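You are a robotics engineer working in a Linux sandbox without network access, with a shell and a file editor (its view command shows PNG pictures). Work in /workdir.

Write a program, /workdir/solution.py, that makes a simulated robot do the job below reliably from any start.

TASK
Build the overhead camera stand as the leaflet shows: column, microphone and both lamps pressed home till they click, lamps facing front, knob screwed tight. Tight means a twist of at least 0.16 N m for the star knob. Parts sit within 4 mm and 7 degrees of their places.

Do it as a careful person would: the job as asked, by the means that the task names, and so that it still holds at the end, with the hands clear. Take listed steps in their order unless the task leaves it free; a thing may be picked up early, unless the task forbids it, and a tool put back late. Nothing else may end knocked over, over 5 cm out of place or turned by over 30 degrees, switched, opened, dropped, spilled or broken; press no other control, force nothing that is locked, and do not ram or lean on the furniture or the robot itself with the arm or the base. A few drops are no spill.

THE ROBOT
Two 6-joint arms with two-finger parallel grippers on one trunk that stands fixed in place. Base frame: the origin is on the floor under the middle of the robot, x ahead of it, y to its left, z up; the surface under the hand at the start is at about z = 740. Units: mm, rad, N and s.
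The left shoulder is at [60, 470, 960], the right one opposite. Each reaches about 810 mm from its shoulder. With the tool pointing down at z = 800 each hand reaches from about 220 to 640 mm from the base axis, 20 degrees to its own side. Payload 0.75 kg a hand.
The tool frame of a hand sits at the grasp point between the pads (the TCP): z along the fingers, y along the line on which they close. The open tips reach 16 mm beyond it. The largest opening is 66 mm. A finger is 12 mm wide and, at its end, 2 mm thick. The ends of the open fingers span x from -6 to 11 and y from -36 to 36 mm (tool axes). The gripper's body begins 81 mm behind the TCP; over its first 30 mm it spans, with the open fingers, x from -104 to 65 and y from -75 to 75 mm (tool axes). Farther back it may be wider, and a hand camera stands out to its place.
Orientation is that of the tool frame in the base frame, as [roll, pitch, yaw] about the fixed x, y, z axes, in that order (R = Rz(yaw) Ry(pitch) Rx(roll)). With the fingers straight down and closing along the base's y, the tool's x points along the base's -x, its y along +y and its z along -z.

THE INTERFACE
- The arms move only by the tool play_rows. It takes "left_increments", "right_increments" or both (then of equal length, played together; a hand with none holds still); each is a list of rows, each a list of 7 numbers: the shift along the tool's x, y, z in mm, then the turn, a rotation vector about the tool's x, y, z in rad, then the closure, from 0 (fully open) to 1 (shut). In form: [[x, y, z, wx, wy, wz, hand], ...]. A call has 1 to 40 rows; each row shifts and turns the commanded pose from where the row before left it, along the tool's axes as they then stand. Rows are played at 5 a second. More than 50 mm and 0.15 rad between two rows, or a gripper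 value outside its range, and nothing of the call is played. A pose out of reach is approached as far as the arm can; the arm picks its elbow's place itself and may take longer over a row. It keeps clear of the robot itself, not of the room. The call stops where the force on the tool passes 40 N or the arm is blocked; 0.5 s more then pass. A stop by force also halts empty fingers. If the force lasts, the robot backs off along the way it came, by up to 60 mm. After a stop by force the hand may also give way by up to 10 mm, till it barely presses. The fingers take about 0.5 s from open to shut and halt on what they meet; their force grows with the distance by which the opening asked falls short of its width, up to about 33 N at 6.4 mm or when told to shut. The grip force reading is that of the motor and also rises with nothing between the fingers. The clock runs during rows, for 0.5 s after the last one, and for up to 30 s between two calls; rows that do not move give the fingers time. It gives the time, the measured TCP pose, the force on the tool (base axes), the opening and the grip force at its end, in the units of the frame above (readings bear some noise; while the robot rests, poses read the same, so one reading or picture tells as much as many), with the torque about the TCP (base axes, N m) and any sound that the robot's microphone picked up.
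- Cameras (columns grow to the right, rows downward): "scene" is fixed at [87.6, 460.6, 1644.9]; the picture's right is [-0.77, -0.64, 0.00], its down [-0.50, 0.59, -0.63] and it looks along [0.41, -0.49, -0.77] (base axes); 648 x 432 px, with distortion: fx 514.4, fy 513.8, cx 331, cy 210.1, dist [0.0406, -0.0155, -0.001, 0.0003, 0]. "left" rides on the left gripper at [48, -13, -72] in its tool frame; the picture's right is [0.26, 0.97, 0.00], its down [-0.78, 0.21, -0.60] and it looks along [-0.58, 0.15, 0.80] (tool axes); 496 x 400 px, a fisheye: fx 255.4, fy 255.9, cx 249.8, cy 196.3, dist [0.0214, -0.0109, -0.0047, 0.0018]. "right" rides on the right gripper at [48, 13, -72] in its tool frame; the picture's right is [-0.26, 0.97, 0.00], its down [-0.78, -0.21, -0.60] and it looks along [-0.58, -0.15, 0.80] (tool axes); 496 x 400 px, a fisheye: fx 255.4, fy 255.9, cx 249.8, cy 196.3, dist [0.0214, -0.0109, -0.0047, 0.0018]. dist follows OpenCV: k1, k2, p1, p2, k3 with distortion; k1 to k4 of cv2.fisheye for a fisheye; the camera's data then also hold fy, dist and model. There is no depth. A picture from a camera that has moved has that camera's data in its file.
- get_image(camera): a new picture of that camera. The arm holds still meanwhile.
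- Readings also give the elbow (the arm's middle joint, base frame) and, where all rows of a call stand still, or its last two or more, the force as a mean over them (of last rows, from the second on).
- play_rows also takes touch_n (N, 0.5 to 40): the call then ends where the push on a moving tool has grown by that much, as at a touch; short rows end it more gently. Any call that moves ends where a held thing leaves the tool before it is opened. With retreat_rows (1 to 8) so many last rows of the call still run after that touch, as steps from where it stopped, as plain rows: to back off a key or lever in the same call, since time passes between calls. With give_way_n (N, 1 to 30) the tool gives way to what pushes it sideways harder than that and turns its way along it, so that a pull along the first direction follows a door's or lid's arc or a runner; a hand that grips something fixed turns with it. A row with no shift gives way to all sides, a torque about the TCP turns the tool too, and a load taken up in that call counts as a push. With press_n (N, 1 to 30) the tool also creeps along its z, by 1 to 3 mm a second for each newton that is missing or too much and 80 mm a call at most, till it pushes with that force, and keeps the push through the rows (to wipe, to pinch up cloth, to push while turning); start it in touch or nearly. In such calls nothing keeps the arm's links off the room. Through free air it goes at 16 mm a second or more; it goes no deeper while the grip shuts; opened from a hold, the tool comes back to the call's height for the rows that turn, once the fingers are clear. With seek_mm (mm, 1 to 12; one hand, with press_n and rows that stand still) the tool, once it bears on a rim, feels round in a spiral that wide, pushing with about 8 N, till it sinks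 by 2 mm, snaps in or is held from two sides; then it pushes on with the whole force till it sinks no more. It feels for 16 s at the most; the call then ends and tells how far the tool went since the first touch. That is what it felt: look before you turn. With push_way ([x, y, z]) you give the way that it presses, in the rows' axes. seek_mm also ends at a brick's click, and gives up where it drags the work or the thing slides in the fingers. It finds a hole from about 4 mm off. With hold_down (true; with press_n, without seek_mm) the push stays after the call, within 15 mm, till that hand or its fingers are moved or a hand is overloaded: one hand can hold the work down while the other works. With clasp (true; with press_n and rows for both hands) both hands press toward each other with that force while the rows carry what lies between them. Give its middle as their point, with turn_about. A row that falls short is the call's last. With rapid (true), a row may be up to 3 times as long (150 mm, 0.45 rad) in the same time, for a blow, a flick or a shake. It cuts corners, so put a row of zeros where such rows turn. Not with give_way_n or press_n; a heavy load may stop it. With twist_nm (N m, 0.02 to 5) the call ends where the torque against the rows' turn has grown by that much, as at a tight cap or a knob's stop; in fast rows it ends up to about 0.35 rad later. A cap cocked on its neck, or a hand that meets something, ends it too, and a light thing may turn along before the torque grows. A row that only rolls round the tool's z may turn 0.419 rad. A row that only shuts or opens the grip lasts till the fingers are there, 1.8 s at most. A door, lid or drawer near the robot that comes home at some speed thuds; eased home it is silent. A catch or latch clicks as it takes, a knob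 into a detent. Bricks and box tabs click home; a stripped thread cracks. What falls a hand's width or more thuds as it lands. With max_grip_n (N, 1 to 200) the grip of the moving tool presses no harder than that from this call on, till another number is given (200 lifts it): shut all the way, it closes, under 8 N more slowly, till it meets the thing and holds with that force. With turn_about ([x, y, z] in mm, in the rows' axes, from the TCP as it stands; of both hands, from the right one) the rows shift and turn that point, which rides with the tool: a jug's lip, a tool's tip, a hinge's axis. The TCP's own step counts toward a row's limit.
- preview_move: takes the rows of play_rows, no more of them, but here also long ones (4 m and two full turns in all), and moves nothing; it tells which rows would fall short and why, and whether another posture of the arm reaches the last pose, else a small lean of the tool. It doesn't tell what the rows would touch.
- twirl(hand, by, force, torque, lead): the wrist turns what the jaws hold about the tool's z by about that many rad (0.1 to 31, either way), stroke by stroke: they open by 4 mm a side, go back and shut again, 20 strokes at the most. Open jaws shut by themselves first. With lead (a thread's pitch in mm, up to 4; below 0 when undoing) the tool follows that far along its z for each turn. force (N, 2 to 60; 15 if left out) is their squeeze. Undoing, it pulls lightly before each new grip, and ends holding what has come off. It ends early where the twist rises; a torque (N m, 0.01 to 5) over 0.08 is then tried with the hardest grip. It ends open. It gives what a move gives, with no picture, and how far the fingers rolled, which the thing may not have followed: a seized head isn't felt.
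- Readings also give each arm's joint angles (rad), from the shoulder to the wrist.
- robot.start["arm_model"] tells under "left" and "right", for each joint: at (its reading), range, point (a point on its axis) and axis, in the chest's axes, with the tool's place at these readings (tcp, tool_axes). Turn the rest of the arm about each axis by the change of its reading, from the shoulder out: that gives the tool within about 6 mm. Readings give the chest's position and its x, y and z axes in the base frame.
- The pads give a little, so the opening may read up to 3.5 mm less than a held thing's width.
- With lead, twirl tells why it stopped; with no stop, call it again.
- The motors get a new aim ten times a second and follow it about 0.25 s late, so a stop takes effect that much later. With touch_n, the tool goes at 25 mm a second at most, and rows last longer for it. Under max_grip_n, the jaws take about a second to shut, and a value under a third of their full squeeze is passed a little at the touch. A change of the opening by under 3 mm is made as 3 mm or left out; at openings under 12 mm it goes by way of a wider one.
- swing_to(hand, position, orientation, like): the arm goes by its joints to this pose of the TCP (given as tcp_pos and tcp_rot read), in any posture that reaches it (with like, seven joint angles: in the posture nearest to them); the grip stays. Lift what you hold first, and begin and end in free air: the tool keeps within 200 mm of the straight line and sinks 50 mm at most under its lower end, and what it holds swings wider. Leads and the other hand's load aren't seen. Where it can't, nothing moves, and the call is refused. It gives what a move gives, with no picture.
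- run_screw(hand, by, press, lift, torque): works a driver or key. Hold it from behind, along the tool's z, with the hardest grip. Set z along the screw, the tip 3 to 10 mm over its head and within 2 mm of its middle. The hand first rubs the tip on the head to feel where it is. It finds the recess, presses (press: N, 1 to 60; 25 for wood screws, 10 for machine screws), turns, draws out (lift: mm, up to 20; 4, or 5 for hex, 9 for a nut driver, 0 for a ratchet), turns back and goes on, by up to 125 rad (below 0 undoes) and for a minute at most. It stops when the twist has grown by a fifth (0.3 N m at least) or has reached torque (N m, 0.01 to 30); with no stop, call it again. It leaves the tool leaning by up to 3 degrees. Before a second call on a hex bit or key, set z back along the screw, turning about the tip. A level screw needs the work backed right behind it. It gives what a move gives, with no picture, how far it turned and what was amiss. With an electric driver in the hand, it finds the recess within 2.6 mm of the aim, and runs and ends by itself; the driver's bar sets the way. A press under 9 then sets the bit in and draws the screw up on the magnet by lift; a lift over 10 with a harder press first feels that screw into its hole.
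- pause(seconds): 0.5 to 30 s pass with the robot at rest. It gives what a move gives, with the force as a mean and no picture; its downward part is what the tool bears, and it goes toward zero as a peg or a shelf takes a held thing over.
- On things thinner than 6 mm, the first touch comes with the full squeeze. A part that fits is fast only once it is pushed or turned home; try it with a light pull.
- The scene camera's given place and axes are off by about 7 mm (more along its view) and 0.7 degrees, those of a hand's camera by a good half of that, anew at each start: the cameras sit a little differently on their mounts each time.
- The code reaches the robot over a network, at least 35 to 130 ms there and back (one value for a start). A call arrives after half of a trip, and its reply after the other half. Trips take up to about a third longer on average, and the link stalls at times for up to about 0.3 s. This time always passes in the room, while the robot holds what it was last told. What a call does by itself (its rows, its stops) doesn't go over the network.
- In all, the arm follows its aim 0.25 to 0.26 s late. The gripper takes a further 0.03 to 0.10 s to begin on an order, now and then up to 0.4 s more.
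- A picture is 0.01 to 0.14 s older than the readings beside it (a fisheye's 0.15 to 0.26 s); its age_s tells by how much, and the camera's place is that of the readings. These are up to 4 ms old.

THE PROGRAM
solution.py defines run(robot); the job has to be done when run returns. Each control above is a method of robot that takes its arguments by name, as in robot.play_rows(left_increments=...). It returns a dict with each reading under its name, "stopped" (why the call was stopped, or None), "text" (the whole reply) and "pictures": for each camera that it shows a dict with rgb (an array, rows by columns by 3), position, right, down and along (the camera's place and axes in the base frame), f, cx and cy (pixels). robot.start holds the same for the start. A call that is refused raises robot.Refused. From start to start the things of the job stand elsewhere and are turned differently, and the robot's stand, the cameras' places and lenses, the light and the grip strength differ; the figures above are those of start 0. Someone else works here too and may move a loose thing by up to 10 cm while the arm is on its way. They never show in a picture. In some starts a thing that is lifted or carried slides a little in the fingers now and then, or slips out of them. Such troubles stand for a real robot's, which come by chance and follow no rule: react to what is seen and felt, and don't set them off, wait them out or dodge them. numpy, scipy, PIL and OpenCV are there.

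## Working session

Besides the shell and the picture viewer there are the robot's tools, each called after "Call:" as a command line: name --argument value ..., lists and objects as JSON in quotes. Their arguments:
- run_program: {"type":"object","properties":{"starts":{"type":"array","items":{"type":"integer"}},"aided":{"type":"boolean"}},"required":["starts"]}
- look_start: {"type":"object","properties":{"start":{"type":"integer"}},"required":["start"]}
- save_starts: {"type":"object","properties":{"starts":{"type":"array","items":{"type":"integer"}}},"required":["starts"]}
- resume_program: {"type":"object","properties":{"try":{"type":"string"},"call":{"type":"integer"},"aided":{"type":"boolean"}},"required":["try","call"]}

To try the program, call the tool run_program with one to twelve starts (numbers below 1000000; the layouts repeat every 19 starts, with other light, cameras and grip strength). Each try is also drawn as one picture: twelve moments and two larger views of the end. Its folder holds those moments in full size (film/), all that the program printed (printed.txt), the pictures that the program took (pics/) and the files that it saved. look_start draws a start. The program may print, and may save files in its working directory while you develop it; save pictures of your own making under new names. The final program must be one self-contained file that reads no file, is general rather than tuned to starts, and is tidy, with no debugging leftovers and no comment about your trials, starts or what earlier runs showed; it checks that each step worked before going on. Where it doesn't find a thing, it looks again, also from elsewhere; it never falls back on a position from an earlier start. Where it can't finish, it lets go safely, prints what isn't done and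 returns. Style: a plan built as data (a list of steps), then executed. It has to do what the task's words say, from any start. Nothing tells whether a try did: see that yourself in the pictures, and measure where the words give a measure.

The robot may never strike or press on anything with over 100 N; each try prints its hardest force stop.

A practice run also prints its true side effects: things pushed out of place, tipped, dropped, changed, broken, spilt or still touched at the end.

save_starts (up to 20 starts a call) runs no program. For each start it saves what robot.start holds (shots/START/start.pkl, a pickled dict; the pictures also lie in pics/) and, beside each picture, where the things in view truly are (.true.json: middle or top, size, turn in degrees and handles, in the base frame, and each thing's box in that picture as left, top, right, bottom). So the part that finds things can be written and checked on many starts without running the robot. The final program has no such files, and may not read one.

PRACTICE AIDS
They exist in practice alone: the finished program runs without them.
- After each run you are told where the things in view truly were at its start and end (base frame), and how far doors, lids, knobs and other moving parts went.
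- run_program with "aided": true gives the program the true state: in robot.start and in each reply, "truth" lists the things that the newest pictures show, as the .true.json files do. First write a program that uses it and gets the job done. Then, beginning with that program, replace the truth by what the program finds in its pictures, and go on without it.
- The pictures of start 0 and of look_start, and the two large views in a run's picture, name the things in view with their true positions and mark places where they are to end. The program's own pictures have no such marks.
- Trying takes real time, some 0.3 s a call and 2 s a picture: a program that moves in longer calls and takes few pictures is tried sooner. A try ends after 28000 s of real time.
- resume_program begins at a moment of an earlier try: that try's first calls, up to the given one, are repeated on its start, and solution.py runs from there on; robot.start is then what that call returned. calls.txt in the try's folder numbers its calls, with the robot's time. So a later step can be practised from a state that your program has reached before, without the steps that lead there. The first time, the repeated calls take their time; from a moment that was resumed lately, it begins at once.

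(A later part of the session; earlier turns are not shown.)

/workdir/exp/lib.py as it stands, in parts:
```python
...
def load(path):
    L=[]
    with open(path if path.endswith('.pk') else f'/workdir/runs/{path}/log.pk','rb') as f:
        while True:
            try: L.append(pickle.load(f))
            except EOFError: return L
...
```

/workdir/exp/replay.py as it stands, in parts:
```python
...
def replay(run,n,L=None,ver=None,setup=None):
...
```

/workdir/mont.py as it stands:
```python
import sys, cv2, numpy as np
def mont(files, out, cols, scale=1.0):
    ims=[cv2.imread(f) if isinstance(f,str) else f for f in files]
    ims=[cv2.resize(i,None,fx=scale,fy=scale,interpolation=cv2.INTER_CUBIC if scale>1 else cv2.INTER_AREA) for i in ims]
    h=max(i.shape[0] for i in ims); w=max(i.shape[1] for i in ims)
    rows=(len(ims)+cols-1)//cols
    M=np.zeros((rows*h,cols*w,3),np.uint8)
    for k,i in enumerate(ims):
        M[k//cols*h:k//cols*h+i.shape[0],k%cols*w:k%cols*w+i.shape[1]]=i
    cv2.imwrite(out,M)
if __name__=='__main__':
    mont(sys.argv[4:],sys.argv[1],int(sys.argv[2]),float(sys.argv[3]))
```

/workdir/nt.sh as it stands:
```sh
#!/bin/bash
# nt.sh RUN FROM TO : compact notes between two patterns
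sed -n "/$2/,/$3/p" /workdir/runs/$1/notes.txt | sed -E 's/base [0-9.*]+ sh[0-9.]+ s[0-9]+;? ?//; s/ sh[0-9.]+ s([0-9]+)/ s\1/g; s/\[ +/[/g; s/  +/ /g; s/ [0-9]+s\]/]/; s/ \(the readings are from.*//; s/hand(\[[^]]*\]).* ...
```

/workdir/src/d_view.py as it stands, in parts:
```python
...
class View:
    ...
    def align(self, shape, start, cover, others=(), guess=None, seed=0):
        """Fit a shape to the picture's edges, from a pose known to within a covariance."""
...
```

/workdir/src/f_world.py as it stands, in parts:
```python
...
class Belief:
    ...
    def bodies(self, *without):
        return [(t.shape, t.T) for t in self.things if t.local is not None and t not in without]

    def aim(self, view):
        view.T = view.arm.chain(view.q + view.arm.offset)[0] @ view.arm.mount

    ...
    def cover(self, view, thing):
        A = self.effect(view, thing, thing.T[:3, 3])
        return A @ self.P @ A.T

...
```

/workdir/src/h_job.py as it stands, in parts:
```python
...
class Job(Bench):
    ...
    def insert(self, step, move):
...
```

View /workdir/runs/010_start17/film.png

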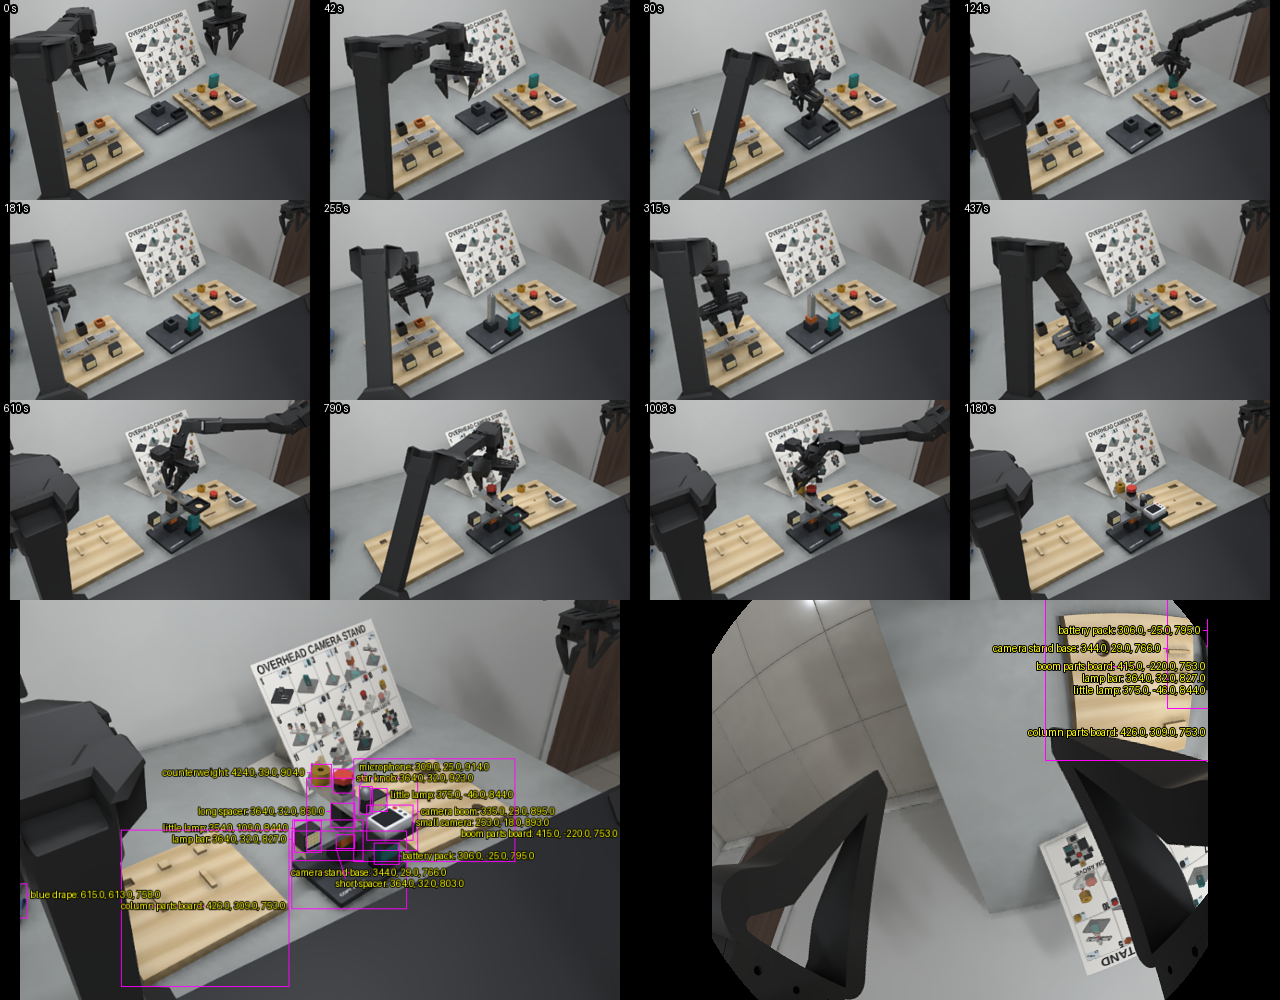

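```bash
cd /workdir && ./nt.sh 010_start17 '== base' 'END' 170 | cut -c1-170 | head -230
```

```text
[22] == base [450.2 17.7 739.9] t0.1 y-81.3
[24] look l 
[28] look l 
[32] take base left cost 0.6 w39.6 c[0 20 36] open55.6 fall0 last0 lean 24/24 read w40.0 [450.1 18.1 740.9] t0.3 y-81.4
[40] look l 
[42] look l 
[49] look l 
[53] take base left cost 0.1 w39.6 c[0 20 36] open55.6 fall0 last0 lean 8/8 read w40.0 [363.9 24.9 740.6] t0.4 y-81.8
[61] look l 
[61] base at [343.6 29.1 740.3] t0.1 y-81.8 0.0
[61] == battery cpu 12
[64] look r battery 0.77*0.80 s1
[71] look r battery 0.79*0.81 s0
[74] take battery right cost 0.3 w22 c[0 0 56] open38 fall0 lastTrue lean 0/0 read w21.4 [499. -291.5 743.5] t0.2 y-90.2
[75] contact r short [2. 1.5 1.8] at [497.2 -290. 839.8] F [-0.4 0.2 -3.8] w 21.4
[76] look r battery 0.72*0.85 s2 h[1.8 -0. 9.4]
[78] look r battery 0.79*0.89 s1 miss[4.2 -1.1 30.2] t0.6 y-1.2 ERR[-0.1 -2.8 0.6] tt1/0 h[2.9 0.4 8.5]
[84] look r battery 0.89*0.89 s1 miss[1.6 1.2 21.1] t0.2 y-1.1 ERR[0.6 -2.3 1.5] tt1/0 h[2.9 0.1 7.4]
[90] look r battery 0.88*0.89 s1 miss[1.8 1.2 21.6] t0.2 y0.0 ERR[-0.2 -2. 1.9] tt1/0 h[2.9 0.2 7.6]
[96] look r battery 0.81*0.90 s2 miss[1. 2.3 21.3] t0.5 y0.4 ERR[0.2 -2.3 0.6] tt0/0 h[2.9 0.2 8.1]
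[97] contact r short [4. -3. 0.9] at [302.9 -21.8 824. ] F [-0.5 1.4 0.7] w 21.4
[98] look r battery 0.84*0.92 s2 miss[-1.8 -1.2 4.1] t0.4 y-0.3 ERR[-0.6 -2.3 0.5] tt1/0 h[2.9 -0.1 8.1]
[99] contact r short [2.6 -2.4 -5.1] at [304.1 -22.5 823.1] F [-2.2 -1.2 15.7] w 21.4
[104] look r battery 0.87*0.93 s3 miss[-1.1 -0.2 3.3] t0.4 y0.7 ERR[0.1 -0.2 1.3] tt0/0
[104] == column cpu 15
[107] look l column 0.73*0.65 s1
[110] look l column 0.76*0.60 s0
[112] take column left cost 0.2 w20 c[0 0 100] open36 fall0 lastTrue lean 0/1 read w19.2 [505.3 384.7 744.5] t0.2 y-85.1
[113] contact l short [1.5 0.1 1.7] at [506.8 384.1 884. ] F [-0.2 0.1 -3.6] w 19.2
[114] look l column 0.73*0.48 s1 h[3.8 0.1 8.8]
[116] look l column 0.81*0.61 s1 miss[-1.1 -1.5 44.7] t0.2 y0.1 ERR[-0.8 -0.4 0.7] tt1/0 h[4. 0. 8.5]
[122] look l column 0.77*0.61 s1 miss[-2.1 -0.6 39.4] t0.1 y0.6 ERR[-0.2 -0.8 1.4] tt1/0 h[3.9 0. 8.4]
[128] look l column 0.78*0.61 s2 miss[-2.9 0.6 39. ] t0.6 y0.7 ERR[-0.3 -0.6 2. ] tt1/0 h[4.3 -0.1 8.4]
[134] look l column 0.80*0.60 s1 miss[1.9 1.5 41.4] t0.7 y0.1 ERR[-0.3 -0.7 2.4] tt0/0 h[4.3 -0.1 8.3]
[135] contact l short [0.3 1. -0.5] at [362.6 25. 888.5] F [0.8 -1.4 1. ] w 19.2
[136] look l column 0.78*0.59 s1 miss[0.1 -0.4 24.3] t0.1 y0.7 ERR[-0.2 -0.6 2.3] tt1/0 h[4.3 -0.1 8.1]
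[137] contact l short [-0.2 1.1 -7.2] at [363. 25.1 869.1] F [-0.2 0. 14.1] w 19.2
[142] look l column 0.78*0.85 s3 miss[-0.2 -0.5 3.7] t0.4 y0.8 ERR[0.1 -0.6 0.8] tt0/0
[142] press column
[144] look l column 0.74*0.70 s1 miss[0. -0.6 3.8] t0.5 y0.7 ERR[0.2 -0.7 0.8] tt0/0
[151] contact l short [-0.2 1.8 -2.1] at [364. 27.3 923.3] F [3.6 -5.9 2.5] w 10.6
[152] contact l short [-1.2 2.2 -10.4] at [363.8 28.6 923.1] F [2.3 -5.5 15.9] w 10.6
[153] contact l short [-2. 3.5 -18.8] at [363.3 29.2 923. ] F [3.5 -4.7 20.3] w 10.6
[154] contact l short [-2.8 4.7 -27. ] at [362.8 30. 922.8] F [1.1 -3.2 25.2] w 10.6
[155] < play_rows heard: snap
[155] contact l short [-4.8 7.1 -34.7] at [363.3 29.7 922.1] F [2.9 -6.3 28.1] w 10.6
[156] contact l short [-6.3 9.3 -43. ] at [363.3 29.8 922.1] F [3.6 -7.6 31.7] w 10.6
[157] < play_rows stopped in row 3 (left hand): the force on the tool passed its limit at 40 N
[157] contact l short [-7.8 12. -51.1] at [363.1 29.4 922. ] F [1. -2.8 1.5] w 10.6
[159] contact l short [0.8 -0.9 -11.5] at [362.3 29.9 963.2] F [-0.8 0.7 -2.7] w 10.6
[161] look l column 0.66*0.66 s1 miss[-0.2 -0.6 3.8] t0.5 y0.6 ERR[-0. -0.8 1.9] tt0/0
[161] == short spacer cpu 19
[163] look l short spacer 0.86*0.98 s0
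[170] look l short spacer 0.81*0.98 s1
[173] take short spacer left cost 2.5 w29.6 c[0 0 15] open45.6 fall36 lastTrue lean 0/1 read w28.8 [518.3 245.3 757.6] t0.8 y-84.5
[174] contact l short [1.9 -0.9 0.9] at [519.1 246. 811.7] F [-0.4 0.3 -2.8] w 28.8
[175] look l short spacer 0.74*0.98 s1 h[3.5 0.1 7.5]
[177] look l column 0.90*0.49 s0; short spacer 0.74*0.93 s1 miss[-2.9 3. 138.5] t1.1 y0.6 ERR[0.1 0.6 -1.5] tt2/0 h[3.6 -0.1 7.3]
[182] look l column NONE; short spacer 0.75*0.93 s0 miss[-1.1 -0.3 114.1] t0.3 y-0.1 ERR[0. -0.3 -0.9] tt2/0 h[3.7 -0.1 7.2]
[188] look l column NONE; short spacer 0.74*0.91 s0 miss[-0.4 0.4 114.4] t0.1 y0.3 ERR[0.7 0.4 -0.6] tt2/0 h[3.7 -0. 7.1]
[189] contact l short [0.3 1.3 -1.9] at [362.9 26.9 917.1] F [2.6 -3.2 3. ] w 28.8
[190] look l column NONE; short spacer 0.76*0.95 s0 miss[-0.1 -0.4 99.8] t0.3 y-0.2 ERR[-0. -0.2 -1.2] tt1/0 h[3.7 -0.1 7.2]
[191] contact l short [0. 1.3 -1.3] at [363.1 27. 854.5] F [2.3 -3.7 2.6] w 28.8
[196] look l short spacer 0.82*0.95 s1 miss[0.2 0.4 0.3] t0.4 y-0.5 ERR[-1.2 -0.5 2.3] tt0/0
[196] == lamp bar cpu 25
[198] look l lamp bar 0.79*0.87 s1
[202] look l lamp bar 0.78*0.84 s1
[206] take lamp bar left cost 1.1 w31 c[0 0 22] open47 fall0 lastTrue lean 0/1 read w30.4 [432.3 307.9 766.1] t0.6 y-84.9
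[207] contact l short [-0.1 0.2 -0.7] at [435.2 307.4 829.5] F [-0.4 0.2 -4.5] w 30.4
[208] look l lamp bar 0.77*0.83 s0 h[3.3 0. 8.8]
[210] look l column 0.90*0.35 s1; lamp bar 0.78*0.95 s0 miss[-3.9 2.6 113.9] t0.9 y0.8 ERR[-0.4 1.1 -2.1] tt1/0 h[3.3 0.1 8.8]
[216] look l column NONE; lamp bar 0.79*0.91 s0 miss[-0.1 0.6 93. ] t0.2 y0.1 ERR[-0.7 0.8 -2. ] tt1/0 h[3.3 0.1 8.9]
[217] contact l short [-0.2 -0.7 1.8] at [365.2 31.4 922.4] F [0.3 -0.8 -0.1] w 30.4
[218] look l column NONE; lamp bar 0.77*0.92 s0 miss[-0.5 0.6 74. ] t0.3 y-0.2 ERR[-0.3 0.5 -2. ] tt1/0 h[3.3 0.2 8.9]
[219] contact l short [-0.5 -0.2 -0.3] at [365.5 31.2 846.6] F [1. -1.1 0.1] w 30.4
[224] look l lamp bar 0.85*0.94 s2 miss[0.3 0.9 -3. ] t0.3 y0.4 ERR[-0.8 1. -1. ] tt0/0
[224] == left lamp cpu 28
[226] look l left lamp 0.87*0.98 s1
[229] look l left lamp 0.92*0.98 s1
[233] take left lamp left cost 0.3 w36 c[0 0 22] open52 fall0 lastTrue lean 0/0 read w34.9 [348.6 345.5 757.7] t0.3 y-85.0
[234] contact l short [-0.6 0.9 -2.6] at [354.8 343.9 823.3] F [-0.4 0.3 -3.5] w 34.9
[235] look l left lamp 0.93*0.97 s1 h[5.5 0.3 8.7]
[237] look l lamp bar 0.75*0.90 s3; left lamp 0.92*0.98 s0 miss[-0.6 3.2 20.2] t1.0 y0.9 ERR[0.2 -0. 0.3] tt1/0 h[5.6 0.3 8.6]
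[243] look l lamp bar 0.79*0.88 s1; left lamp 0.89*0.99 s0 miss[-0.3 0.1 12. ] t0.4 y0.1 ERR[0.6 -0.7 0.7] tt0/0 h[5.6 0.3 8.6]
[244] contact l short [-0.3 0.1 -1.3] at [355.8 108.4 854.8] F [-0.7 2.6 10.2] w 34.9
[245] look l lamp bar 0.74*0.83 s1; left lamp 0.89*0.98 s0 miss[0.1 0.4 -0.9] t0.2 y0.1 ERR[0. -0.2 -0.3] tt1/2 h[5.6 0.3 8.6]
[250] look l left lamp 0.91*0.98 s1 miss[-0.7 0.3 -0.6] t1.2 y-0.1 ERR[-0.2 -0.4 0. ] tt2/2
[250] press left lamp
[252] look l left lamp 0.78*0.94 s1 miss[-0.5 0.3 -0.5] t1.3 y-0.2 ERR[-0.1 -0.4 0.1] tt2/2
[259] contact l short [-2.2 2.2 -3.6] at [355.1 105.5 879.8] F [1.1 -0.7 1.5] w 0.0
[260] contact l short [-2.9 3.4 -7.8] at [354. 106.7 877.3] F [2.8 -3.2 10.2] w 0.0
[261] contact l short [-5.1 5.8 -14.2] at [354.2 106.7 877.1] F [2.1 -2.3 16.4] w 0.0
[262] contact l short [-7. 7.9 -20.6] at [354.1 107. 877. ] F [2.8 -3. 20.5] w 0.0
[263] contact l short [-8.9 9.7 -26.4] at [353.9 107.8 876.4] F [5. -5.1 24. ] w 0.0
[264] < play_rows heard: snap
[264] contact l short [-10.9 12.6 -32.3] at [353.8 107.5 875.9] F [5.8 -6.8 30.4] w 0.0
[265] contact l short [-13. 15.2 -38.5] at [353.8 107.6 875.8] F [8.7 -8.9 37.2] w 0.0
[266] < play_rows stopped in row 3 (left hand): the force on the tool passed its limit at 42 N
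[266] contact l short [-15.8 17. -45. ] at [354.3 108.6 876.1] F [-0.9 0.3 2.5] w 0.0
[268] contact l short [0.3 -0.1 1.8] at [354.1 108.5 902.8] F [-0.4 0.1 -2.5] w 0.0
[270] look l left lamp 0.72*0.94 s1 miss[-0.4 0.1 -0.6] t1.5 y-0.2 ERR[-1. -0.5 1. ] tt2/2
[270] == right lamp cpu 32
[272] look l right lamp 0.88*0.96 s1
[277] look l right lamp 0.90*0.97 s1
[279] take right lamp left cost 2.5 w36 c[0 0 22] open52 fall0 lastTrue lean 24/24 read w34.9 [356.7 256.1 757.6] t0.6 y-84.7
[280] contact l short [0.5 -1.1 0.5] at [356.2 256.3 820.6] F [-0.5 0.5 -3.2] w 34.9
[281] look l right lamp 0.85*0.98 s1 h[2.7 0.4 8.6]
[283] look l lamp bar 0.73*0.96 s4; right lamp 0.87*0.98 s0 miss[-1.3 1.3 16. ] t0.8 y-0.4 ERR[-0.5 -0.3 -0.6] tt1/2 h[2.7 0.5 8.6]
[289] look l lamp bar 0.83*0.93 s2; right lamp 0.87*0.98 s0 miss[-0.1 1.9 11.9] t0.2 y0.5 ERR[-0.5 -0.1 -0.8] tt1/1 h[2.7 0.5 8.6]
[292] look l lamp bar 0.82*0.93 s1; right lamp 0.85*0.98 s0 miss[0.3 1.3 12.5] t0.2 y-0.0 ERR[0.1 0.2 -0.3] tt1/1 h[2.7 0.5 8.6]
[298] look l lamp bar 0.81*0.95 s1; right lamp 0.87*0.98 s0 miss[-0.9 1. 13.2] t0.1 y0.3 ERR[-0. -0.4 -0.7] tt1/1 h[2.7 0.5 8.6]
[299] contact l short [0.1 0.3 0.1] at [373.8 -46.6 854.9] F [0.6 -3.7 8.4] w 34.9
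[300] look l lamp bar 0.73*0.91 s2; right lamp 0.86*0.98 s0 miss[0.3 1.9 -1.2] t0.7 y1.0 ERR[-0.7 -1.1 0.5] tt1/2 h[2.7 0.5 8.6]
[305] look l right lamp 0.91*0.97 s1 miss[-0.2 0.6 1.6] t0.4 y-1.3 ERR[-0. -0.1 -0.1] tt0/0
[305] press right lamp
[308] look r right lamp 0.82*0.96 s1 miss[-0.3 0.4 1.7] t0.5 y-1.5 ERR[-0.2 -0.3 -0. ] tt0/0
[315] contact r short [0.5 -0.8 0.6] at [375.3 -42.2 878. ] F [1.4 0.9 2.4] w 0.0
[316] contact r short [-0.8 -1.7 -6.3] at [375. -43.6 876.6] F [1.1 0.2 6.9] w 0.0
[317] < play_rows heard: snap
[317] contact r short [-2.9 -3.8 -13.4] at [375.3 -43.9 875.4] F [3. 4. 14.1] w 0.0
[318] contact r short [-4.8 -6.3 -21.5] at [375.3 -43.9 875.3] F [0.8 1.1 16.6] w 0.0
[319] contact r short [-6.7 -9. -29.5] at [375.3 -43.9 875.2] F [3.8 4.4 25.7] w 0.0
[320] contact r short [-8.7 -11.7 -37.4] at [375.3 -43.9 875.1] F [6.3 7. 32.7] w 0.0
[321] < play_rows stopped in row 3 (right hand): the force on the tool passed its limit at 41 N
[321] contact r short [-12.6 -13.6 -45.9] at [377.1 -44.8 875.7] F [-2.8 -3.4 2.1] w 0.0
[323] contact r short [-0.5 -3.4 -13.1] at [377.8 -39.7 919.6] F [-0.4 -0.6 -2.1] w 0.0
[325] look r right lamp 0.79*0.95 s1 miss[0.1 -0.8 1.8] t0.7 y-1.3 ERR[0.2 -1.3 0.7] tt0/0
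[325] == long spacer cpu 37
[328] look l long spacer 0.79*0.99 s1
[335] look l long spacer 0.82*1.00 s0
[339] take long spacer left cost 0.3 w29.6 c[0 0 26] open45.6 fall0 lastTrue lean 8/7 read w28.8 [512.1 314.8 758.1] t0.4 y-84.8
[340] contact l short [-2. -1.5 -0.5] at [512. 316.9 824.5] F [-0.7 0.5 -2.5] w 28.8
[341] look l long spacer 0.78*1.00 s1 h[0. 0.3 7.1]
[343] look l column 0.76*0.92 s1; long spacer 0.78*1.00 s0 miss[-5. 5.5 88.4] t0.4 y0.5 ERR[-1.5 -0.9 -1.5] tt2/0 h[0.1 0.3 7.2]
[346] look l column 0.71*0.96 s0; long spacer 0.79*1.00 s0 miss[0.9 0.4 65.7] t0.7 y-0.7 ERR[0. -0.4 -1.3] tt2/0 h[-0. 0.4 7.3]
[352] look l column 0.73*0.92 s1; long spacer 0.83*1.00 s0 miss[-0.7 0. 65.9] t0.1 y1.2 ERR[0.7 0.3 -1. ] tt2/0 h[-0.1 0.4 7.4]
[358] look l column 0.63*0.91 s0; long spacer 0.79*1.00 s0 miss[-0.1 1.7 67.4] t0.7 y0.3 ERR[0.8 -0. -1.6] tt1/0 h[-0.1 0.4 7.4]
[359] contact l short [0.7 0.6 -2.6] at [361.5 29.8 928. ] F [2.3 -4. 2.9] w 28.8
[360] look l column 0.71*0.90 s1; long spacer 0.81*1.00 s0 miss[0. -0.6 52.4] t0.3 y-0.6 ERR[1. -0.5 -0.6] tt1/0 h[-0.1 0.4 7.4]
[361] contact l short [0.2 1.4 -6.4] at [361.6 30.1 879.7] F [2.2 -4.2 4.7] w 28.8
[366] look l long spacer 0.73*1.00 s2 miss[0.1 -0.3 -2.3] t0.8 y-0.4 ERR[0.1 -0.3 -0.3] tt0/0
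[366] == boom cpu 41
[369] look r boom 0.73*0.82 s2
[372] look r boom 0.72*0.79 s1
[374] take boom right cost 1.3 w31 c[0 0 22] open47 fall0 lastTrue lean 16/16 read w30.4 [450.1 -141.9 765.3] t0.5 y-90.4
[375] contact r short [-0.1 0.3 -0.6] at [450.7 -141.1 829.8] F [0.1 -0.1 -3.8] w 30.4
[376] look r boom 0.76*0.72 s1 h[2.1 0.1 9. ]
[378] look r column NONE; boom 0.76*0.90 s1 miss[1.2 3.6 51.4] t0.7 y-0.4 ERR[-0.6 -1.4 -0.2] tt0/0 h[2.2 0. 8.8]
[384] look r column NONE; boom 0.75*0.85 s0 miss[2.5 0. 29.6] t0.1 y-0.1 ERR[-0.6 -0.5 -0.5] tt1/0 h[2.2 0.1 8.8]
[390] look r column NONE; boom 0.75*0.86 s0 miss[1.1 1.1 26. ] t0.2 y-0.1 ERR[-0.1 -0.9 -0.2] tt0/0 h[2.2 0.1 8.8]
[395] look r column NONE; boom 0.74*0.85 s0 miss[1.4 1.1 26. ] t0.2 y0.0 ERR[-0.7 -0.7 -0.2] tt1/0 h[2.2 0.1 8.7]
[396] contact r short [0.8 -2.4 -11.2] at [362.1 32.5 934. ] F [-1.1 -1.2 12.7] w 30.4
[397] look r column NONE; boom 0.74*0.86 s1 miss[-1.7 0.9 21. ] t0.8 y-0.4 ERR[0.2 -0.7 -0.5] tt0/0 h[2.2 0.1 8.7]
[398] contact r short [1.8 0.3 2.1] at [361.7 31.1 936.7] F [0.1 0.3 -3.8] w 30.4
[404] look r column NONE; boom 0.75*0.87 s0 miss[-0.9 2.8 28.8] t1.0 y-0.1 ERR[-0.1 -0.6 0.3] tt1/0 h[2.2 0.1 8.7]
[408] look r column NONE; boom 0.75*0.85 s0 miss[1.7 1.7 26. ] t0.2 y-0.2 ERR[0.3 -1.3 -0.3] tt1/0 h[2.2 0.1 8.7]
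[414] look r column NONE; boom 0.76*0.85 s0 miss[2.7 0.5 25.1] t0.3 y0.0 ERR[0.5 -1.3 -0.1] tt1/0 h[2.2 -0. 8.7]
[415] contact r short [1.4 -1.5 -1.7] at [361.5 31.8 924.6] F [0.8 0.3 0.4] w 30.4
[416] look r column NONE; boom 0.74*0.85 s0 miss[-0.3 0.2 11.1] t0.3 y-0.1 ERR[0.4 -1.1 -0.1] tt1/0 h[2.2 -0.1 8.7]
[417] contact r short [1.3 -1.2 -2.3] at [361.5 31.6 913.2] F [0.4 0.5 0.9] w 30.4
[422] look r boom 0.72*0.94 s3 miss[0.6 0.8 -1. ] t2.5 y-1.2 ERR[0.5 -0.3 0.5] tt2/0
[422] == knob cpu 47
[424] look r knob 0.49*0.91 s1
[429] look r knob 0.54*0.92 s1
[433] take knob right cost 0.5 w33.5 c[0 0 20] open49.5 fall0 lastTrue lean 16/17 read w34.6 [427.9 -231.4 756.9] t0.6 y1.5
[434] contact r short [1.7 0.8 2.8] at [426.6 -233.1 815.3] F [-0.5 -0.2 -2.7] w 34.6
[435] look r knob 0.72*0.96 s1 h[1.3 -0.1 8.4]
[437] look r column NONE; knob 0.69*0.96 s0 miss[2.1 1.4 17.4] t0.6 y-0.0 ERR[0.3 -0.1 -0.1] tt1/0 h[1.2 -0.1 8.6]
[443] look r column NONE; knob 0.63*0.95 s0 miss[1.7 0.7 13.5] t0.1 y-0.1 ERR[0.2 0.3 -0. ] tt2/0 h[1.2 -0.1 8.6]
[446] look r column NONE; knob 0.63*0.95 s0 miss[1.4 0.2 13.4] t0.3 y-0.0 ERR[-0.3 -0.3 -0.1] tt2/0 h[1.2 0. 8.6]
[452] look r column NONE; knob 0.62*0.94 s0 miss[2.1 -0.9 11.5] t0.2 y-0.0 ERR[-0.4 -0.2 -0.1] tt2/0 h[1.1 -0. 8.7]
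[453] contact r short [0.6 -1.5 -7.8] at [361.9 31. 942.2] F [-0.2 -1.3 12.3] w 34.6
[454] look r column NONE; knob 0.61*0.93 s1 miss[0.2 0.1 5.8] t0.2 y0.1 ERR[0.8 0.2 0.3] tt0/0 h[1.2 0. 8.6]
[459] look r knob 0.45*0.96 s2 miss[-0.5 0.4 3.5] t0.1 y-0.0 ERR[-0.1 0.6 -2. ] tt0/0
[459] tighten knob
[463] look l knob 0.44*0.95 s1 miss[-0.7 0.5 3.2] t0.1 y-0.1 ERR[-0.7 0.7 -2.3] tt0/0
[469] < twirl fingers rolled: 3.997 strokes: 5
[470] < twirl fingers rolled: 8.255 strokes: 4
[471] < twirl fingers rolled: 9.355 strokes: 7 stopped: the twist at the wrist rose to the torque asked for
[472] contact l short [0.2 -0.9 7.4] at [364.3 28.6 941.6] F [-0.6 0.9 -2.5] w 47.7
[474] look l knob 0.49*0.88 s1 miss[1.1 -1. 3.1] t0.1 y-0.1 ERR[1.2 -0.8 1.6] tt0/0
[474] == counterweight cpu 53
[478] look r counterweight 0.85*0.96 s1
[481] look r counterweight 0.91*0.96 s0
[483] take counterweight right cost 2.3 w35.8 c[0 0 16] open51.8 fall0 lastTrue lean 24/26 read w35.5 [499.4 -222.1 757.5] t0.1 y-90.4
[484] contact r short [0.1 1.5 4. ] at [499.4 -223.4 811.7] F [-0.4 -0.3 -4.5] w 35.5
[485] look r counterweight 0.89*0.97 s1 h[3.4 -0.1 8.9]
[487] look r boom NONE; counterweight 0.94*0.96 s0 miss[3.9 3. 25.3] t1.0 y-0.4 ERR[-1.6 0.7 0.5] tt3/0 h[3.3 -0. 9.1]
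[493] look r boom NONE; counterweight 0.92*0.95 s0 miss[0.2 -1.8 18.7] t0.4 y0.1 ERR[-1.6 0.9 0.7] tt2/0 h[3.3 -0.1 9.1]
[496] look r boom NONE; counterweight 0.95*0.96 s0 miss[0.7 0.1 20.7] t0.0 y-0.4 ERR[-1.3 0.7 0.8] tt2/0 h[3.3 -0.1 9.1]
[498] look r boom NONE; counterweight 0.94*0.96 s0 miss[0.3 0.3 20.4] t0.1 y0.0 ERR[-1.7 1. 1.5] tt2/0 h[3.3 -0.1 9.1]
[499] contact r short [-0.2 0.6 -1.1] at [422.2 36.8 927.2] F [1. 1.6 -0.2] w 35.5
[500] look r boom NONE; counterweight 0.94*0.95 s0 miss[1. 0.6 6. ] t0.3 y0.0 ERR[-1.2 0.8 1.2] tt3/1 h[3.3 -0.1 9.1]
[501] contact r short [-0.1 0.8 -0.3] at [422.4 36.6 919. ] F [-0.3 -1.2 0.1] w 35.5
[506] look r counterweight 0.62*0.90 s2 miss[0.2 2.5 -3.3] t0.5 y-0.0 ERR[-1.7 2.3 2.9] tt1/1
[506] == microphone cpu 58
[508] look r microphone 0.72*0.88 s1
[514] look r microphone 0.72*0.80 s0
[518] take microphone right cost 8.1 w22.4 c[0. 0. 34.3] open38.4 fall0 lastTrue lean 8/77 read w19.8 [418.5 -299.4 764.9] t85.7 y-114.3
[519] contact r short [1.1 0.2 0. ] at [388.7 -284.7 809.8] F [-0.6 -0.4 -2.6] w 19.8
[520] look r microphone 0.75*0.65 s1 h[2.9 -0.4 9.5]
[522] look r boom NONE; microphone 0.91*0.75 s1 miss[-0.3 -4.1 17.4] t2.1 y0.0 ERR[-3.5 1.6 2. ] tt1/1 h[1.5 -0.2 9.4]
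[528] look r boom NONE; microphone 0.90*0.75 s0 miss[-0.6 1.4 10.6] t0.2 y0.3 ERR[-4.2 1.5 0.5] tt3/1 h[1.5 -0.1 9.4]
[534] look r boom NONE; microphone 0.90*0.75 s0 miss[0.5 0.6 12.2] t0.5 y-0.2 ERR[-4.2 0.9 1.1] tt3/1 h[1.6 -0.1 9.3]
[540] look r boom NONE; microphone 0.89*0.74 s0 miss[-1. 0. 14.3] t0.3 y0.4 ERR[-4.4 1.1 1.1] tt2/1 h[1.6 -0. 9.4]
[541] contact r short [0.5 -1. -2. ] at [310.4 13.9 924.8] F [-0.7 0.4 3.8] w 19.5
[542] look r boom NONE; microphone 0.91*0.77 s0 miss[-2. 0.4 2.2] t0.4 y0.1 ERR[-2.4 0.5 0.1] tt3/0 h[1.7 -0. 9.3]
[547] look r microphone 0.77*0.94 s1 miss[-2.6 -0.5 0.2] t1.2 y0.0 ERR[-3.3 0.1 -1.9] tt0/0
[547] press microphone
[550] look l microphone 0.75*0.92 s1 miss[1.3 0.7 0.7] t1.5 y-0.0 ERR[0.5 1.5 -1.3] tt0/0
[557] contact l short [0.6 0.8 -2.6] at [311.8 18.2 954.7] F [2.8 -5.9 4. ] w 5.8
[558] < play_rows heard: snap
[558] contact l short [-0. 1.4 -8. ] at [311.6 19.1 952. ] F [0.6 -3.2 12.9] w 5.4
[559] contact l short [0.2 3.1 -16. ] at [310.4 19. 951.9] F [-0. -3.3 18.6] w 5.4
[560] contact l short [-0.5 4.7 -23.8] at [310.2 19.1 951.8] F [-0.3 -2.2 23.3] w 5.4
[561] contact l short [-1.6 6.4 -31.5] at [310.3 19.2 951.6] F [1.2 -6.4 32.2] w 5.4
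[562] contact l short [-2.7 8.2 -39.3] at [310.3 19.4 951.5] F [2.3 -8.3 37.4] w 5.4
[563] < play_rows stopped in row 3 (left hand): the force on the tool passed its limit at 42 N
[563] contact l short [-2.9 10.6 -47.6] at [309.4 19. 952. ] F [1.2 -2.3 5.6] w 5.4
[565] contact l short [0.2 -0.4 -9.3] at [309.7 19.3 990.4] F [-0.9 1.1 -2.5] w 5.8
[567] look l microphone 0.76*0.94 s0 miss[0.1 0. 0.5] t1.3 y0.1 ERR[0.3 0.7 -0.4] tt0/0
[567] == camera cpu 66
[570] look r camera 0.86*0.92 s2
[574] look r camera 0.85*0.85 s1
[576] take camera right cost 1.4 w42 c[0. 0. 23.5] open58 fall0 lastTrue lean 0/2 read w41.3 [339.3 -281.3 757.4] t0.4 y-90.2
[577] contact r short [-1.6 -0.9 0.5] at [340.3 -277.7 820.8] F [-0.6 -0. -3.9] w 41.3
[578] look r camera 0.76*0.78 s1 h[1.7 0. 8.7]
[580] look r boom 0.71*0.96 s2; camera 0.81*0.92 s1 miss[3.9 9.5 34.9] t1.5 y-1.1 ERR[-0.2 1.2 1.7] tt3/0 h[1.9 0. 8.4]
[586] look r boom 0.72*0.96 s1; camera 0.82*0.91 s0 miss[0.2 2.3 15.1] t0.3 y-0.2 ERR[0.2 0.5 1.7] tt2/0 h[1.8 0. 8.4]
[592] look r boom 0.72*0.95 s1; camera 0.83*0.91 s0 miss[1.8 1.3 15.2] t0.1 y-0.1 ERR[0.1 0.8 1.8] tt2/0 h[1.9 0. 8.3]
```

```bash
cd /workdir && cat exp/replay.py exp/lib.py; grep -h '<' runs/0*/notes.txt | sed -E 's/^\[[0-9]+ [0-9]+s\] *//; s/[0-9.]+/N/g' | sort | uniq -c | sort -rn | cut -c1-260; tail -5 runs/010_start17/calls.txt | cut -c1-200; cat runs/010_start17/printed.txt | cut -c1-300
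python3 - <<'E'
import sys,pickle,glob; sys.path.insert(0,'exp')
from lib import *
import re
seen=set()
for f in glob.glob('runs/00[5-9]*/log.pk*'):
    try: L=load(f) if f.endswith('.pk') else pickle.load(open(f,'rb'))
    except Exception as e: print(f,e); continue
    for x in L:
        o=x[-1] if isinstance(x,(tuple,list)) else x
        if isinstance(o,dict) and o.get('stopped'):
            s=re.sub(r'[0-9.]+','N',o['stopped'])
            if s not in seen: seen.add(s); print(repr(o['stopped'])); print('   ',[l for l in o['text'].split('\n') if 'stop' in l or 'command' in l])
E
```

```text
"""replay(run, n): run the program version of that run against its log up to call n; gives (module namespace, job)."""
import sys, os, gc; sys.path.insert(0,'/workdir/exp')
from lib import *
class Stop(BaseException): pass
class Fake:
    class Refused(Exception): pass
    def __init__(s,L,n): s.L,s.n,s.i,s.start=L,n,0,L[0][2]
    def __getattr__(s,name):
        if name.startswith('__'): raise AttributeError(name)
        def call(**k):
            if s.i>=s.n: raise Stop()
            s.i+=1
            assert s.L[s.i][0]==name,(s.i,name,s.L[s.i][0])
            return s.L[s.i][2]
        return call
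def replay(run,n,L=None,ver=None,setup=None):
    L=L or load(run)
    code=open(f'/workdir/vers/{ver or run[:3]}.py').read().split('# ---------------------------------------------------------------- development only')[0]
    ns={'__name__':'sol'}; exec(compile(code,'sol','exec'),ns)
    jobs=[]; old=ns['Job'].__init__
    def init(self,*a): old(self,*a); jobs.append(self)
    ns['Job'].__init__=init
    r=Fake(L,n)
    if setup: setup(ns,r)
    try: ns['run'](r)
    except Stop: pass
    return ns,jobs[0],L
import sys,pickle,json,glob,time
sys.path.insert(0,'/workdir'); from mont import mont
def load(path):
    L=[]
    with open(path if path.endswith('.pk') else f'/workdir/runs/{path}/log.pk','rb') as f:
        while True:
            try: L.append(pickle.load(f))
            except EOFError: return L
def src(*names):
    return '\n'.join(open(f'/workdir/src/{n}.py').read() for n in names)
     11 < play_rows heard: snap
      7 < play_rows stopped in row N (left hand): the force on the tool passed its limit at N N (the readings are from after the stop); the commanded pose is now the measured one
      3 < twirl fingers rolled: N strokes: N stopped: the jaws are shut, and hold nothing
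      3 < play_rows stopped in row N (right hand): the force on the tool passed its limit at N N (the readings are from after the stop); the commanded pose is now the measured one
      2 < twirl fingers rolled: N strokes: N
      2 < play_rows heard: thud
      1 <run_path>NTrouble: the short spacer would not go in
      1 <run_path>NTrouble: the knob would not go in
      1 < twirl fingers rolled: N strokes: N stopped: the twist at the wrist rose to the torque asked for
      1 < play_rows the left tool went since the first touch: [N, N, -N] stopped in row N (left hand): it sank and bears again, or is held from two sides; the commanded pose is now the measured one
      1 < play_rows the left tool went since the first touch: [N, N, -N]
      1 < play_rows the left tool went since the first touch: [N, -N, -N]
      1 < play_rows heard: thud, thud
      1 < play_rows heard: pop
603 1169.6 s play_rows
604 1171.2 s play_rows
605 1171.2 s get_image
606 1173.0 s play_rows
607 1179.9 s play_rows
'stopped in row 6 (right hand): the held thing left the tool; the commanded pose is now the measured one'
    ['stopped in row 6 (right hand): the held thing left the tool; the commanded pose is now the measured one']
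"stopped in row 5 (right hand): the force on the tool changed by as much as was asked; the commanded pose now lies on the row's line, as far along as the tool got"
    ["stopped in row 5 (right hand): the force on the tool changed by as much as was asked; the commanded pose now lies on the row's line, as far along as the tool got"]
'stopped in row 3 (right hand): the force on the tool passed its limit at 40 N (the readings are from after the stop); the commanded pose is now the measured one'
    ['stops so far: 1, the hardest at 40 N', 'stopped in row 3 (right hand): the force on the tool passed its limit at 40 N (the readings are from after the stop); the commanded pose is now the measured one']
```

```bash
cd /workdir && cat > exp/t_boom.py <<'E'
from replay import *
import numpy as np, cv2
np.set_printoptions(precision=1,suppress=True)
ims=[]
def setup(ns,r):
    B=ns['Belief']; old=B.see
    def see(self,view,thing,guess=None,least=0.3):
        if thing.name in('boom','column') and r.i in (384,422,437,474,487,493,522,528,547):
            self.aim(view)
            f=view.align(thing.shape,thing.T,self.cover(view,thing),self.bodies(thing))
            print(r.i,thing.name,f and f'e{f.edges:.2f} a{f.agree:.2f} sh{f.share:.2f} n{f.count:.0f} s{f.surprise:.1f}')
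        return old(self,view,thing,guess,least)
    B.see=see
ns,job,L=replay('010_start17',560,setup=setup)
E
cd exp && time python3 t_boom.py; cd ..; python3 mont.py tmp/m.png 3 0.62 runs/010_start17/v0{378,422,437,474,493,528}.jpg
```

```text
384 column None
384 boom e0.75 a0.85 sh0.62 n442 s0.3
384 boom e0.75 a0.85 sh0.62 n442 s0.1
422 column e0.69 a0.85 sh0.18 n40 s0.9
422 boom e0.72 a0.94 sh0.92 n652 s2.8
422 boom e0.72 a0.94 sh0.92 n652 s2.5
437 boom e0.79 a0.94 sh0.45 n318 s1.7
437 column e0.71 a0.40 sh0.10 n26 s0.5
474 boom e0.31 a0.97 sh0.82 n536 s1.0
474 column None
487 column None
487 boom e0.40 a0.92 sh0.07 n45 s2.7
493 column None
493 boom e0.34 a0.91 sh0.03 n20 s1.6
522 column None
522 boom e0.22 a0.99 sh0.08 n54 s0.8
528 column None
528 boom e0.52 a0.99 sh0.10 n74 s1.7
547 boom e0.41 a0.95 sh0.46 n322 s2.1
547 column None
real	0m50.868s
user	1m1.139s
sys	0m0.348s
```

View /workdir/tmp/m.png

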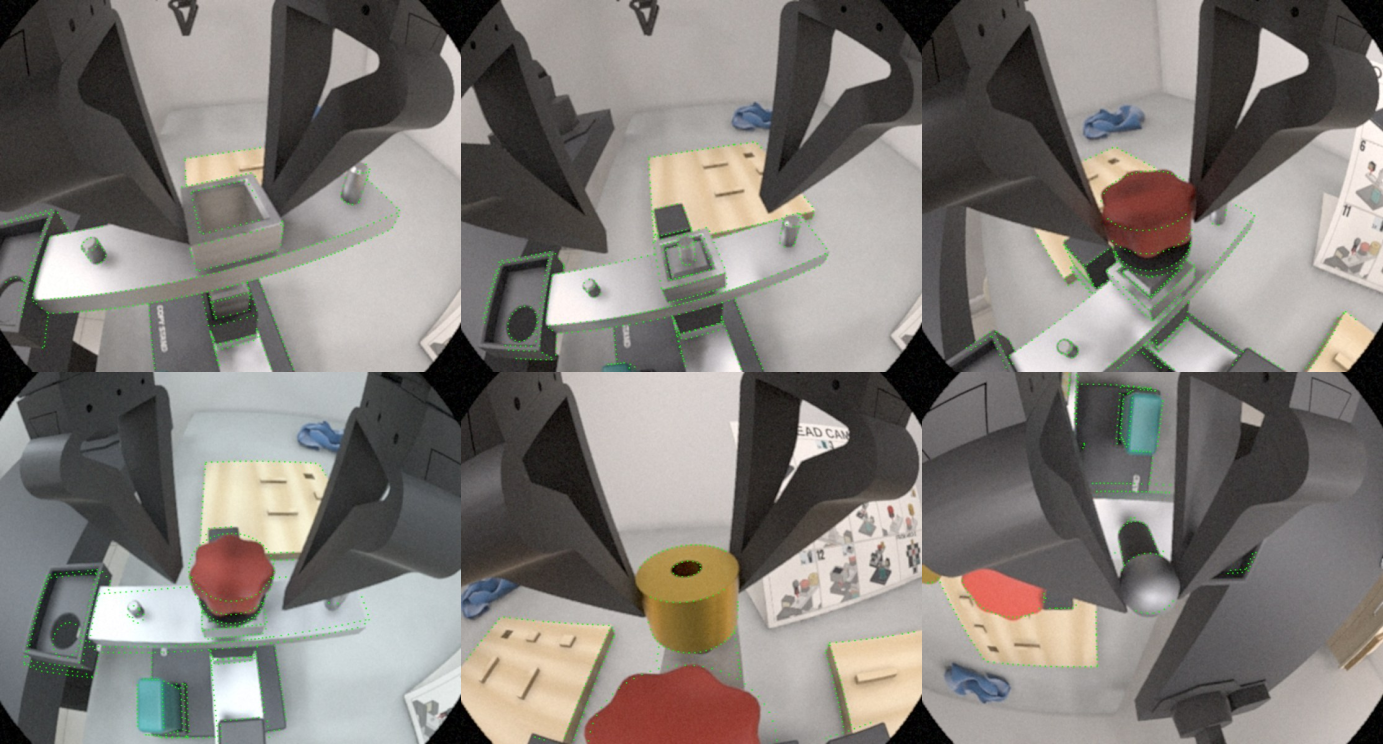

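```bash
cd /workdir && cat > exp/t_z.py <<'E'
from lib import *
import cv2,numpy as np
L=load('010_start17')
def crop(n,x,y,r=60):
    im=np.asarray(list(L[n][2]['pictures'].values())[0]['rgb'])[::-1,::-1,::-1]
    im=(255*(im/255.)**.7).astype(np.uint8)
    return cv2.resize(im[y-r:y+r,x-r:x+r],None,fx=3.5,fy=3.5,interpolation=cv2.INTER_CUBIC)
ims=[np.asarray(list(L[n][2]['pictures'].values())[0]['rgb'])[::-1,::-1,::-1] for n in (459,463,506,508,550,567)]
cv2.imwrite('/workdir/tmp/m.png',np.vstack([np.hstack(ims[:3]),np.hstack(ims[3:])]))
for n in (421,422,454,459,468,469,470,471,472,474,506,607):
    print(n,L[n][0],[(t['name'][:9],t['centre'],t['tilt'],t['yaw']) for t in L[n][2].get('truth',[]) if t['name'] in('star knob','camera boom','square column')], L[n][2].get('left_tcp_pos'), L[n][2].get('left_ft_torque'))
print([t for t in L[474][2]['truth'] if t['name'] in('star knob','camera boom')])
E
cd exp; python3 t_z.py | cut -c1-420
```

```text
421 play_rows [('camera bo', [333.0, 28.0, 894.0], 2, -81.0), ('square co', [362.0, 33.0, 838.0], 0, -171.0), ('star knob', [429.0, -230.0, 771.0], 0, 171.0)] [321.9, 506.7, 1029.4] [0.01, 0.0, 0.0]
422 get_image [('camera bo', [333.0, 28.0, 894.0], 2, -81.0), ('square co', [362.0, 33.0, 838.0], 0, -171.0), ('star knob', [429.0, -230.0, 771.0], 0, 171.0)] None None
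454 get_image [('camera bo', [334.0, 28.0, 894.0], 2, -81.0), ('square co', [362.0, 33.0, 838.0], 0, -171.0), ('star knob', [362.0, 33.0, 927.0], 0, -166.0)] None None
459 get_image [('camera bo', [333.0, 28.0, 894.0], 2, -81.0), ('square co', [362.0, 33.0, 838.0], 0, -171.0), ('star knob', [362.0, 33.0, 927.0], 0, -165.0)] None None
468 play_rows [('camera bo', [333.0, 28.0, 894.0], 2, -81.0), ('square co', [362.0, 33.0, 838.0], 0, -171.0), ('star knob', [362.0, 33.0, 927.0], 0, -165.0)] [363.7, 32.7, 940.0] [-0.12, -0.08, 0.02]
469 twirl [('camera bo', [333.0, 28.0, 894.0], 2, -81.0), ('square co', [362.0, 33.0, 838.0], 0, -171.0), ('star knob', [362.0, 33.0, 927.0], 0, -31.0)] [363.7, 33.1, 935.4] [0.02, -0.03, 0.06]
470 twirl [('camera bo', [333.0, 28.0, 894.0], 2, -81.0), ('square co', [362.0, 33.0, 838.0], 0, -171.0), ('star knob', [362.0, 33.0, 925.0], 0, -143.0)] [365.5, 31.7, 935.9] [0.02, 0.05, 0.0]
471 twirl [('camera bo', [335.0, 29.0, 895.0], 0, -85.0), ('square co', [364.0, 32.0, 838.0], 0, -172.0), ('star knob', [364.0, 32.0, 923.0], 0, 7.0)] [366.3, 29.6, 918.9] [-0.06, -0.07, -0.02]
472 play_rows [('camera bo', [335.0, 29.0, 895.0], 0, -85.0), ('square co', [364.0, 32.0, 838.0], 0, -172.0), ('star knob', [364.0, 32.0, 923.0], 0, 7.0)] [366.2, 30.5, 939.5] [-0.08, -0.03, -0.01]
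474 get_image [('camera bo', [335.0, 29.0, 895.0], 0, -85.0), ('square co', [364.0, 32.0, 838.0], 0, -172.0), ('star knob', [364.0, 32.0, 923.0], 0, 7.0)] None None
506 get_image [('camera bo', [335.0, 29.0, 896.0], 1, -84.0), ('square co', [364.0, 32.0, 838.0], 0, -172.0), ('star knob', [364.0, 32.0, 923.0], 0, 7.0)] None None
607 play_rows [('camera bo', [335.0, 28.0, 895.0], 0, -83.0), ('square co', [364.0, 32.0, 838.0], 0, -172.0), ('star knob', [364.0, 32.0, 923.0], 0, 7.0)] [330.5, 504.9, 1024.7] [0.0, -0.09, 0.0]
[{'name': 'camera boom', 'centre': [335.0, 29.0, 895.0], 'size': [70.0, 218.0, 30.0], 'yaw': -85.0, 'tilt': 0, 'foot_top_z': [879.0, 910.0]}, {'name': 'star knob', 'centre': [364.0, 32.0, 923.0], 'size': [36.0, 36.0, 27.0], 'yaw': 7.0, 'tilt': 0, 'foot_top_z': [910.0, 937.0]}]
```

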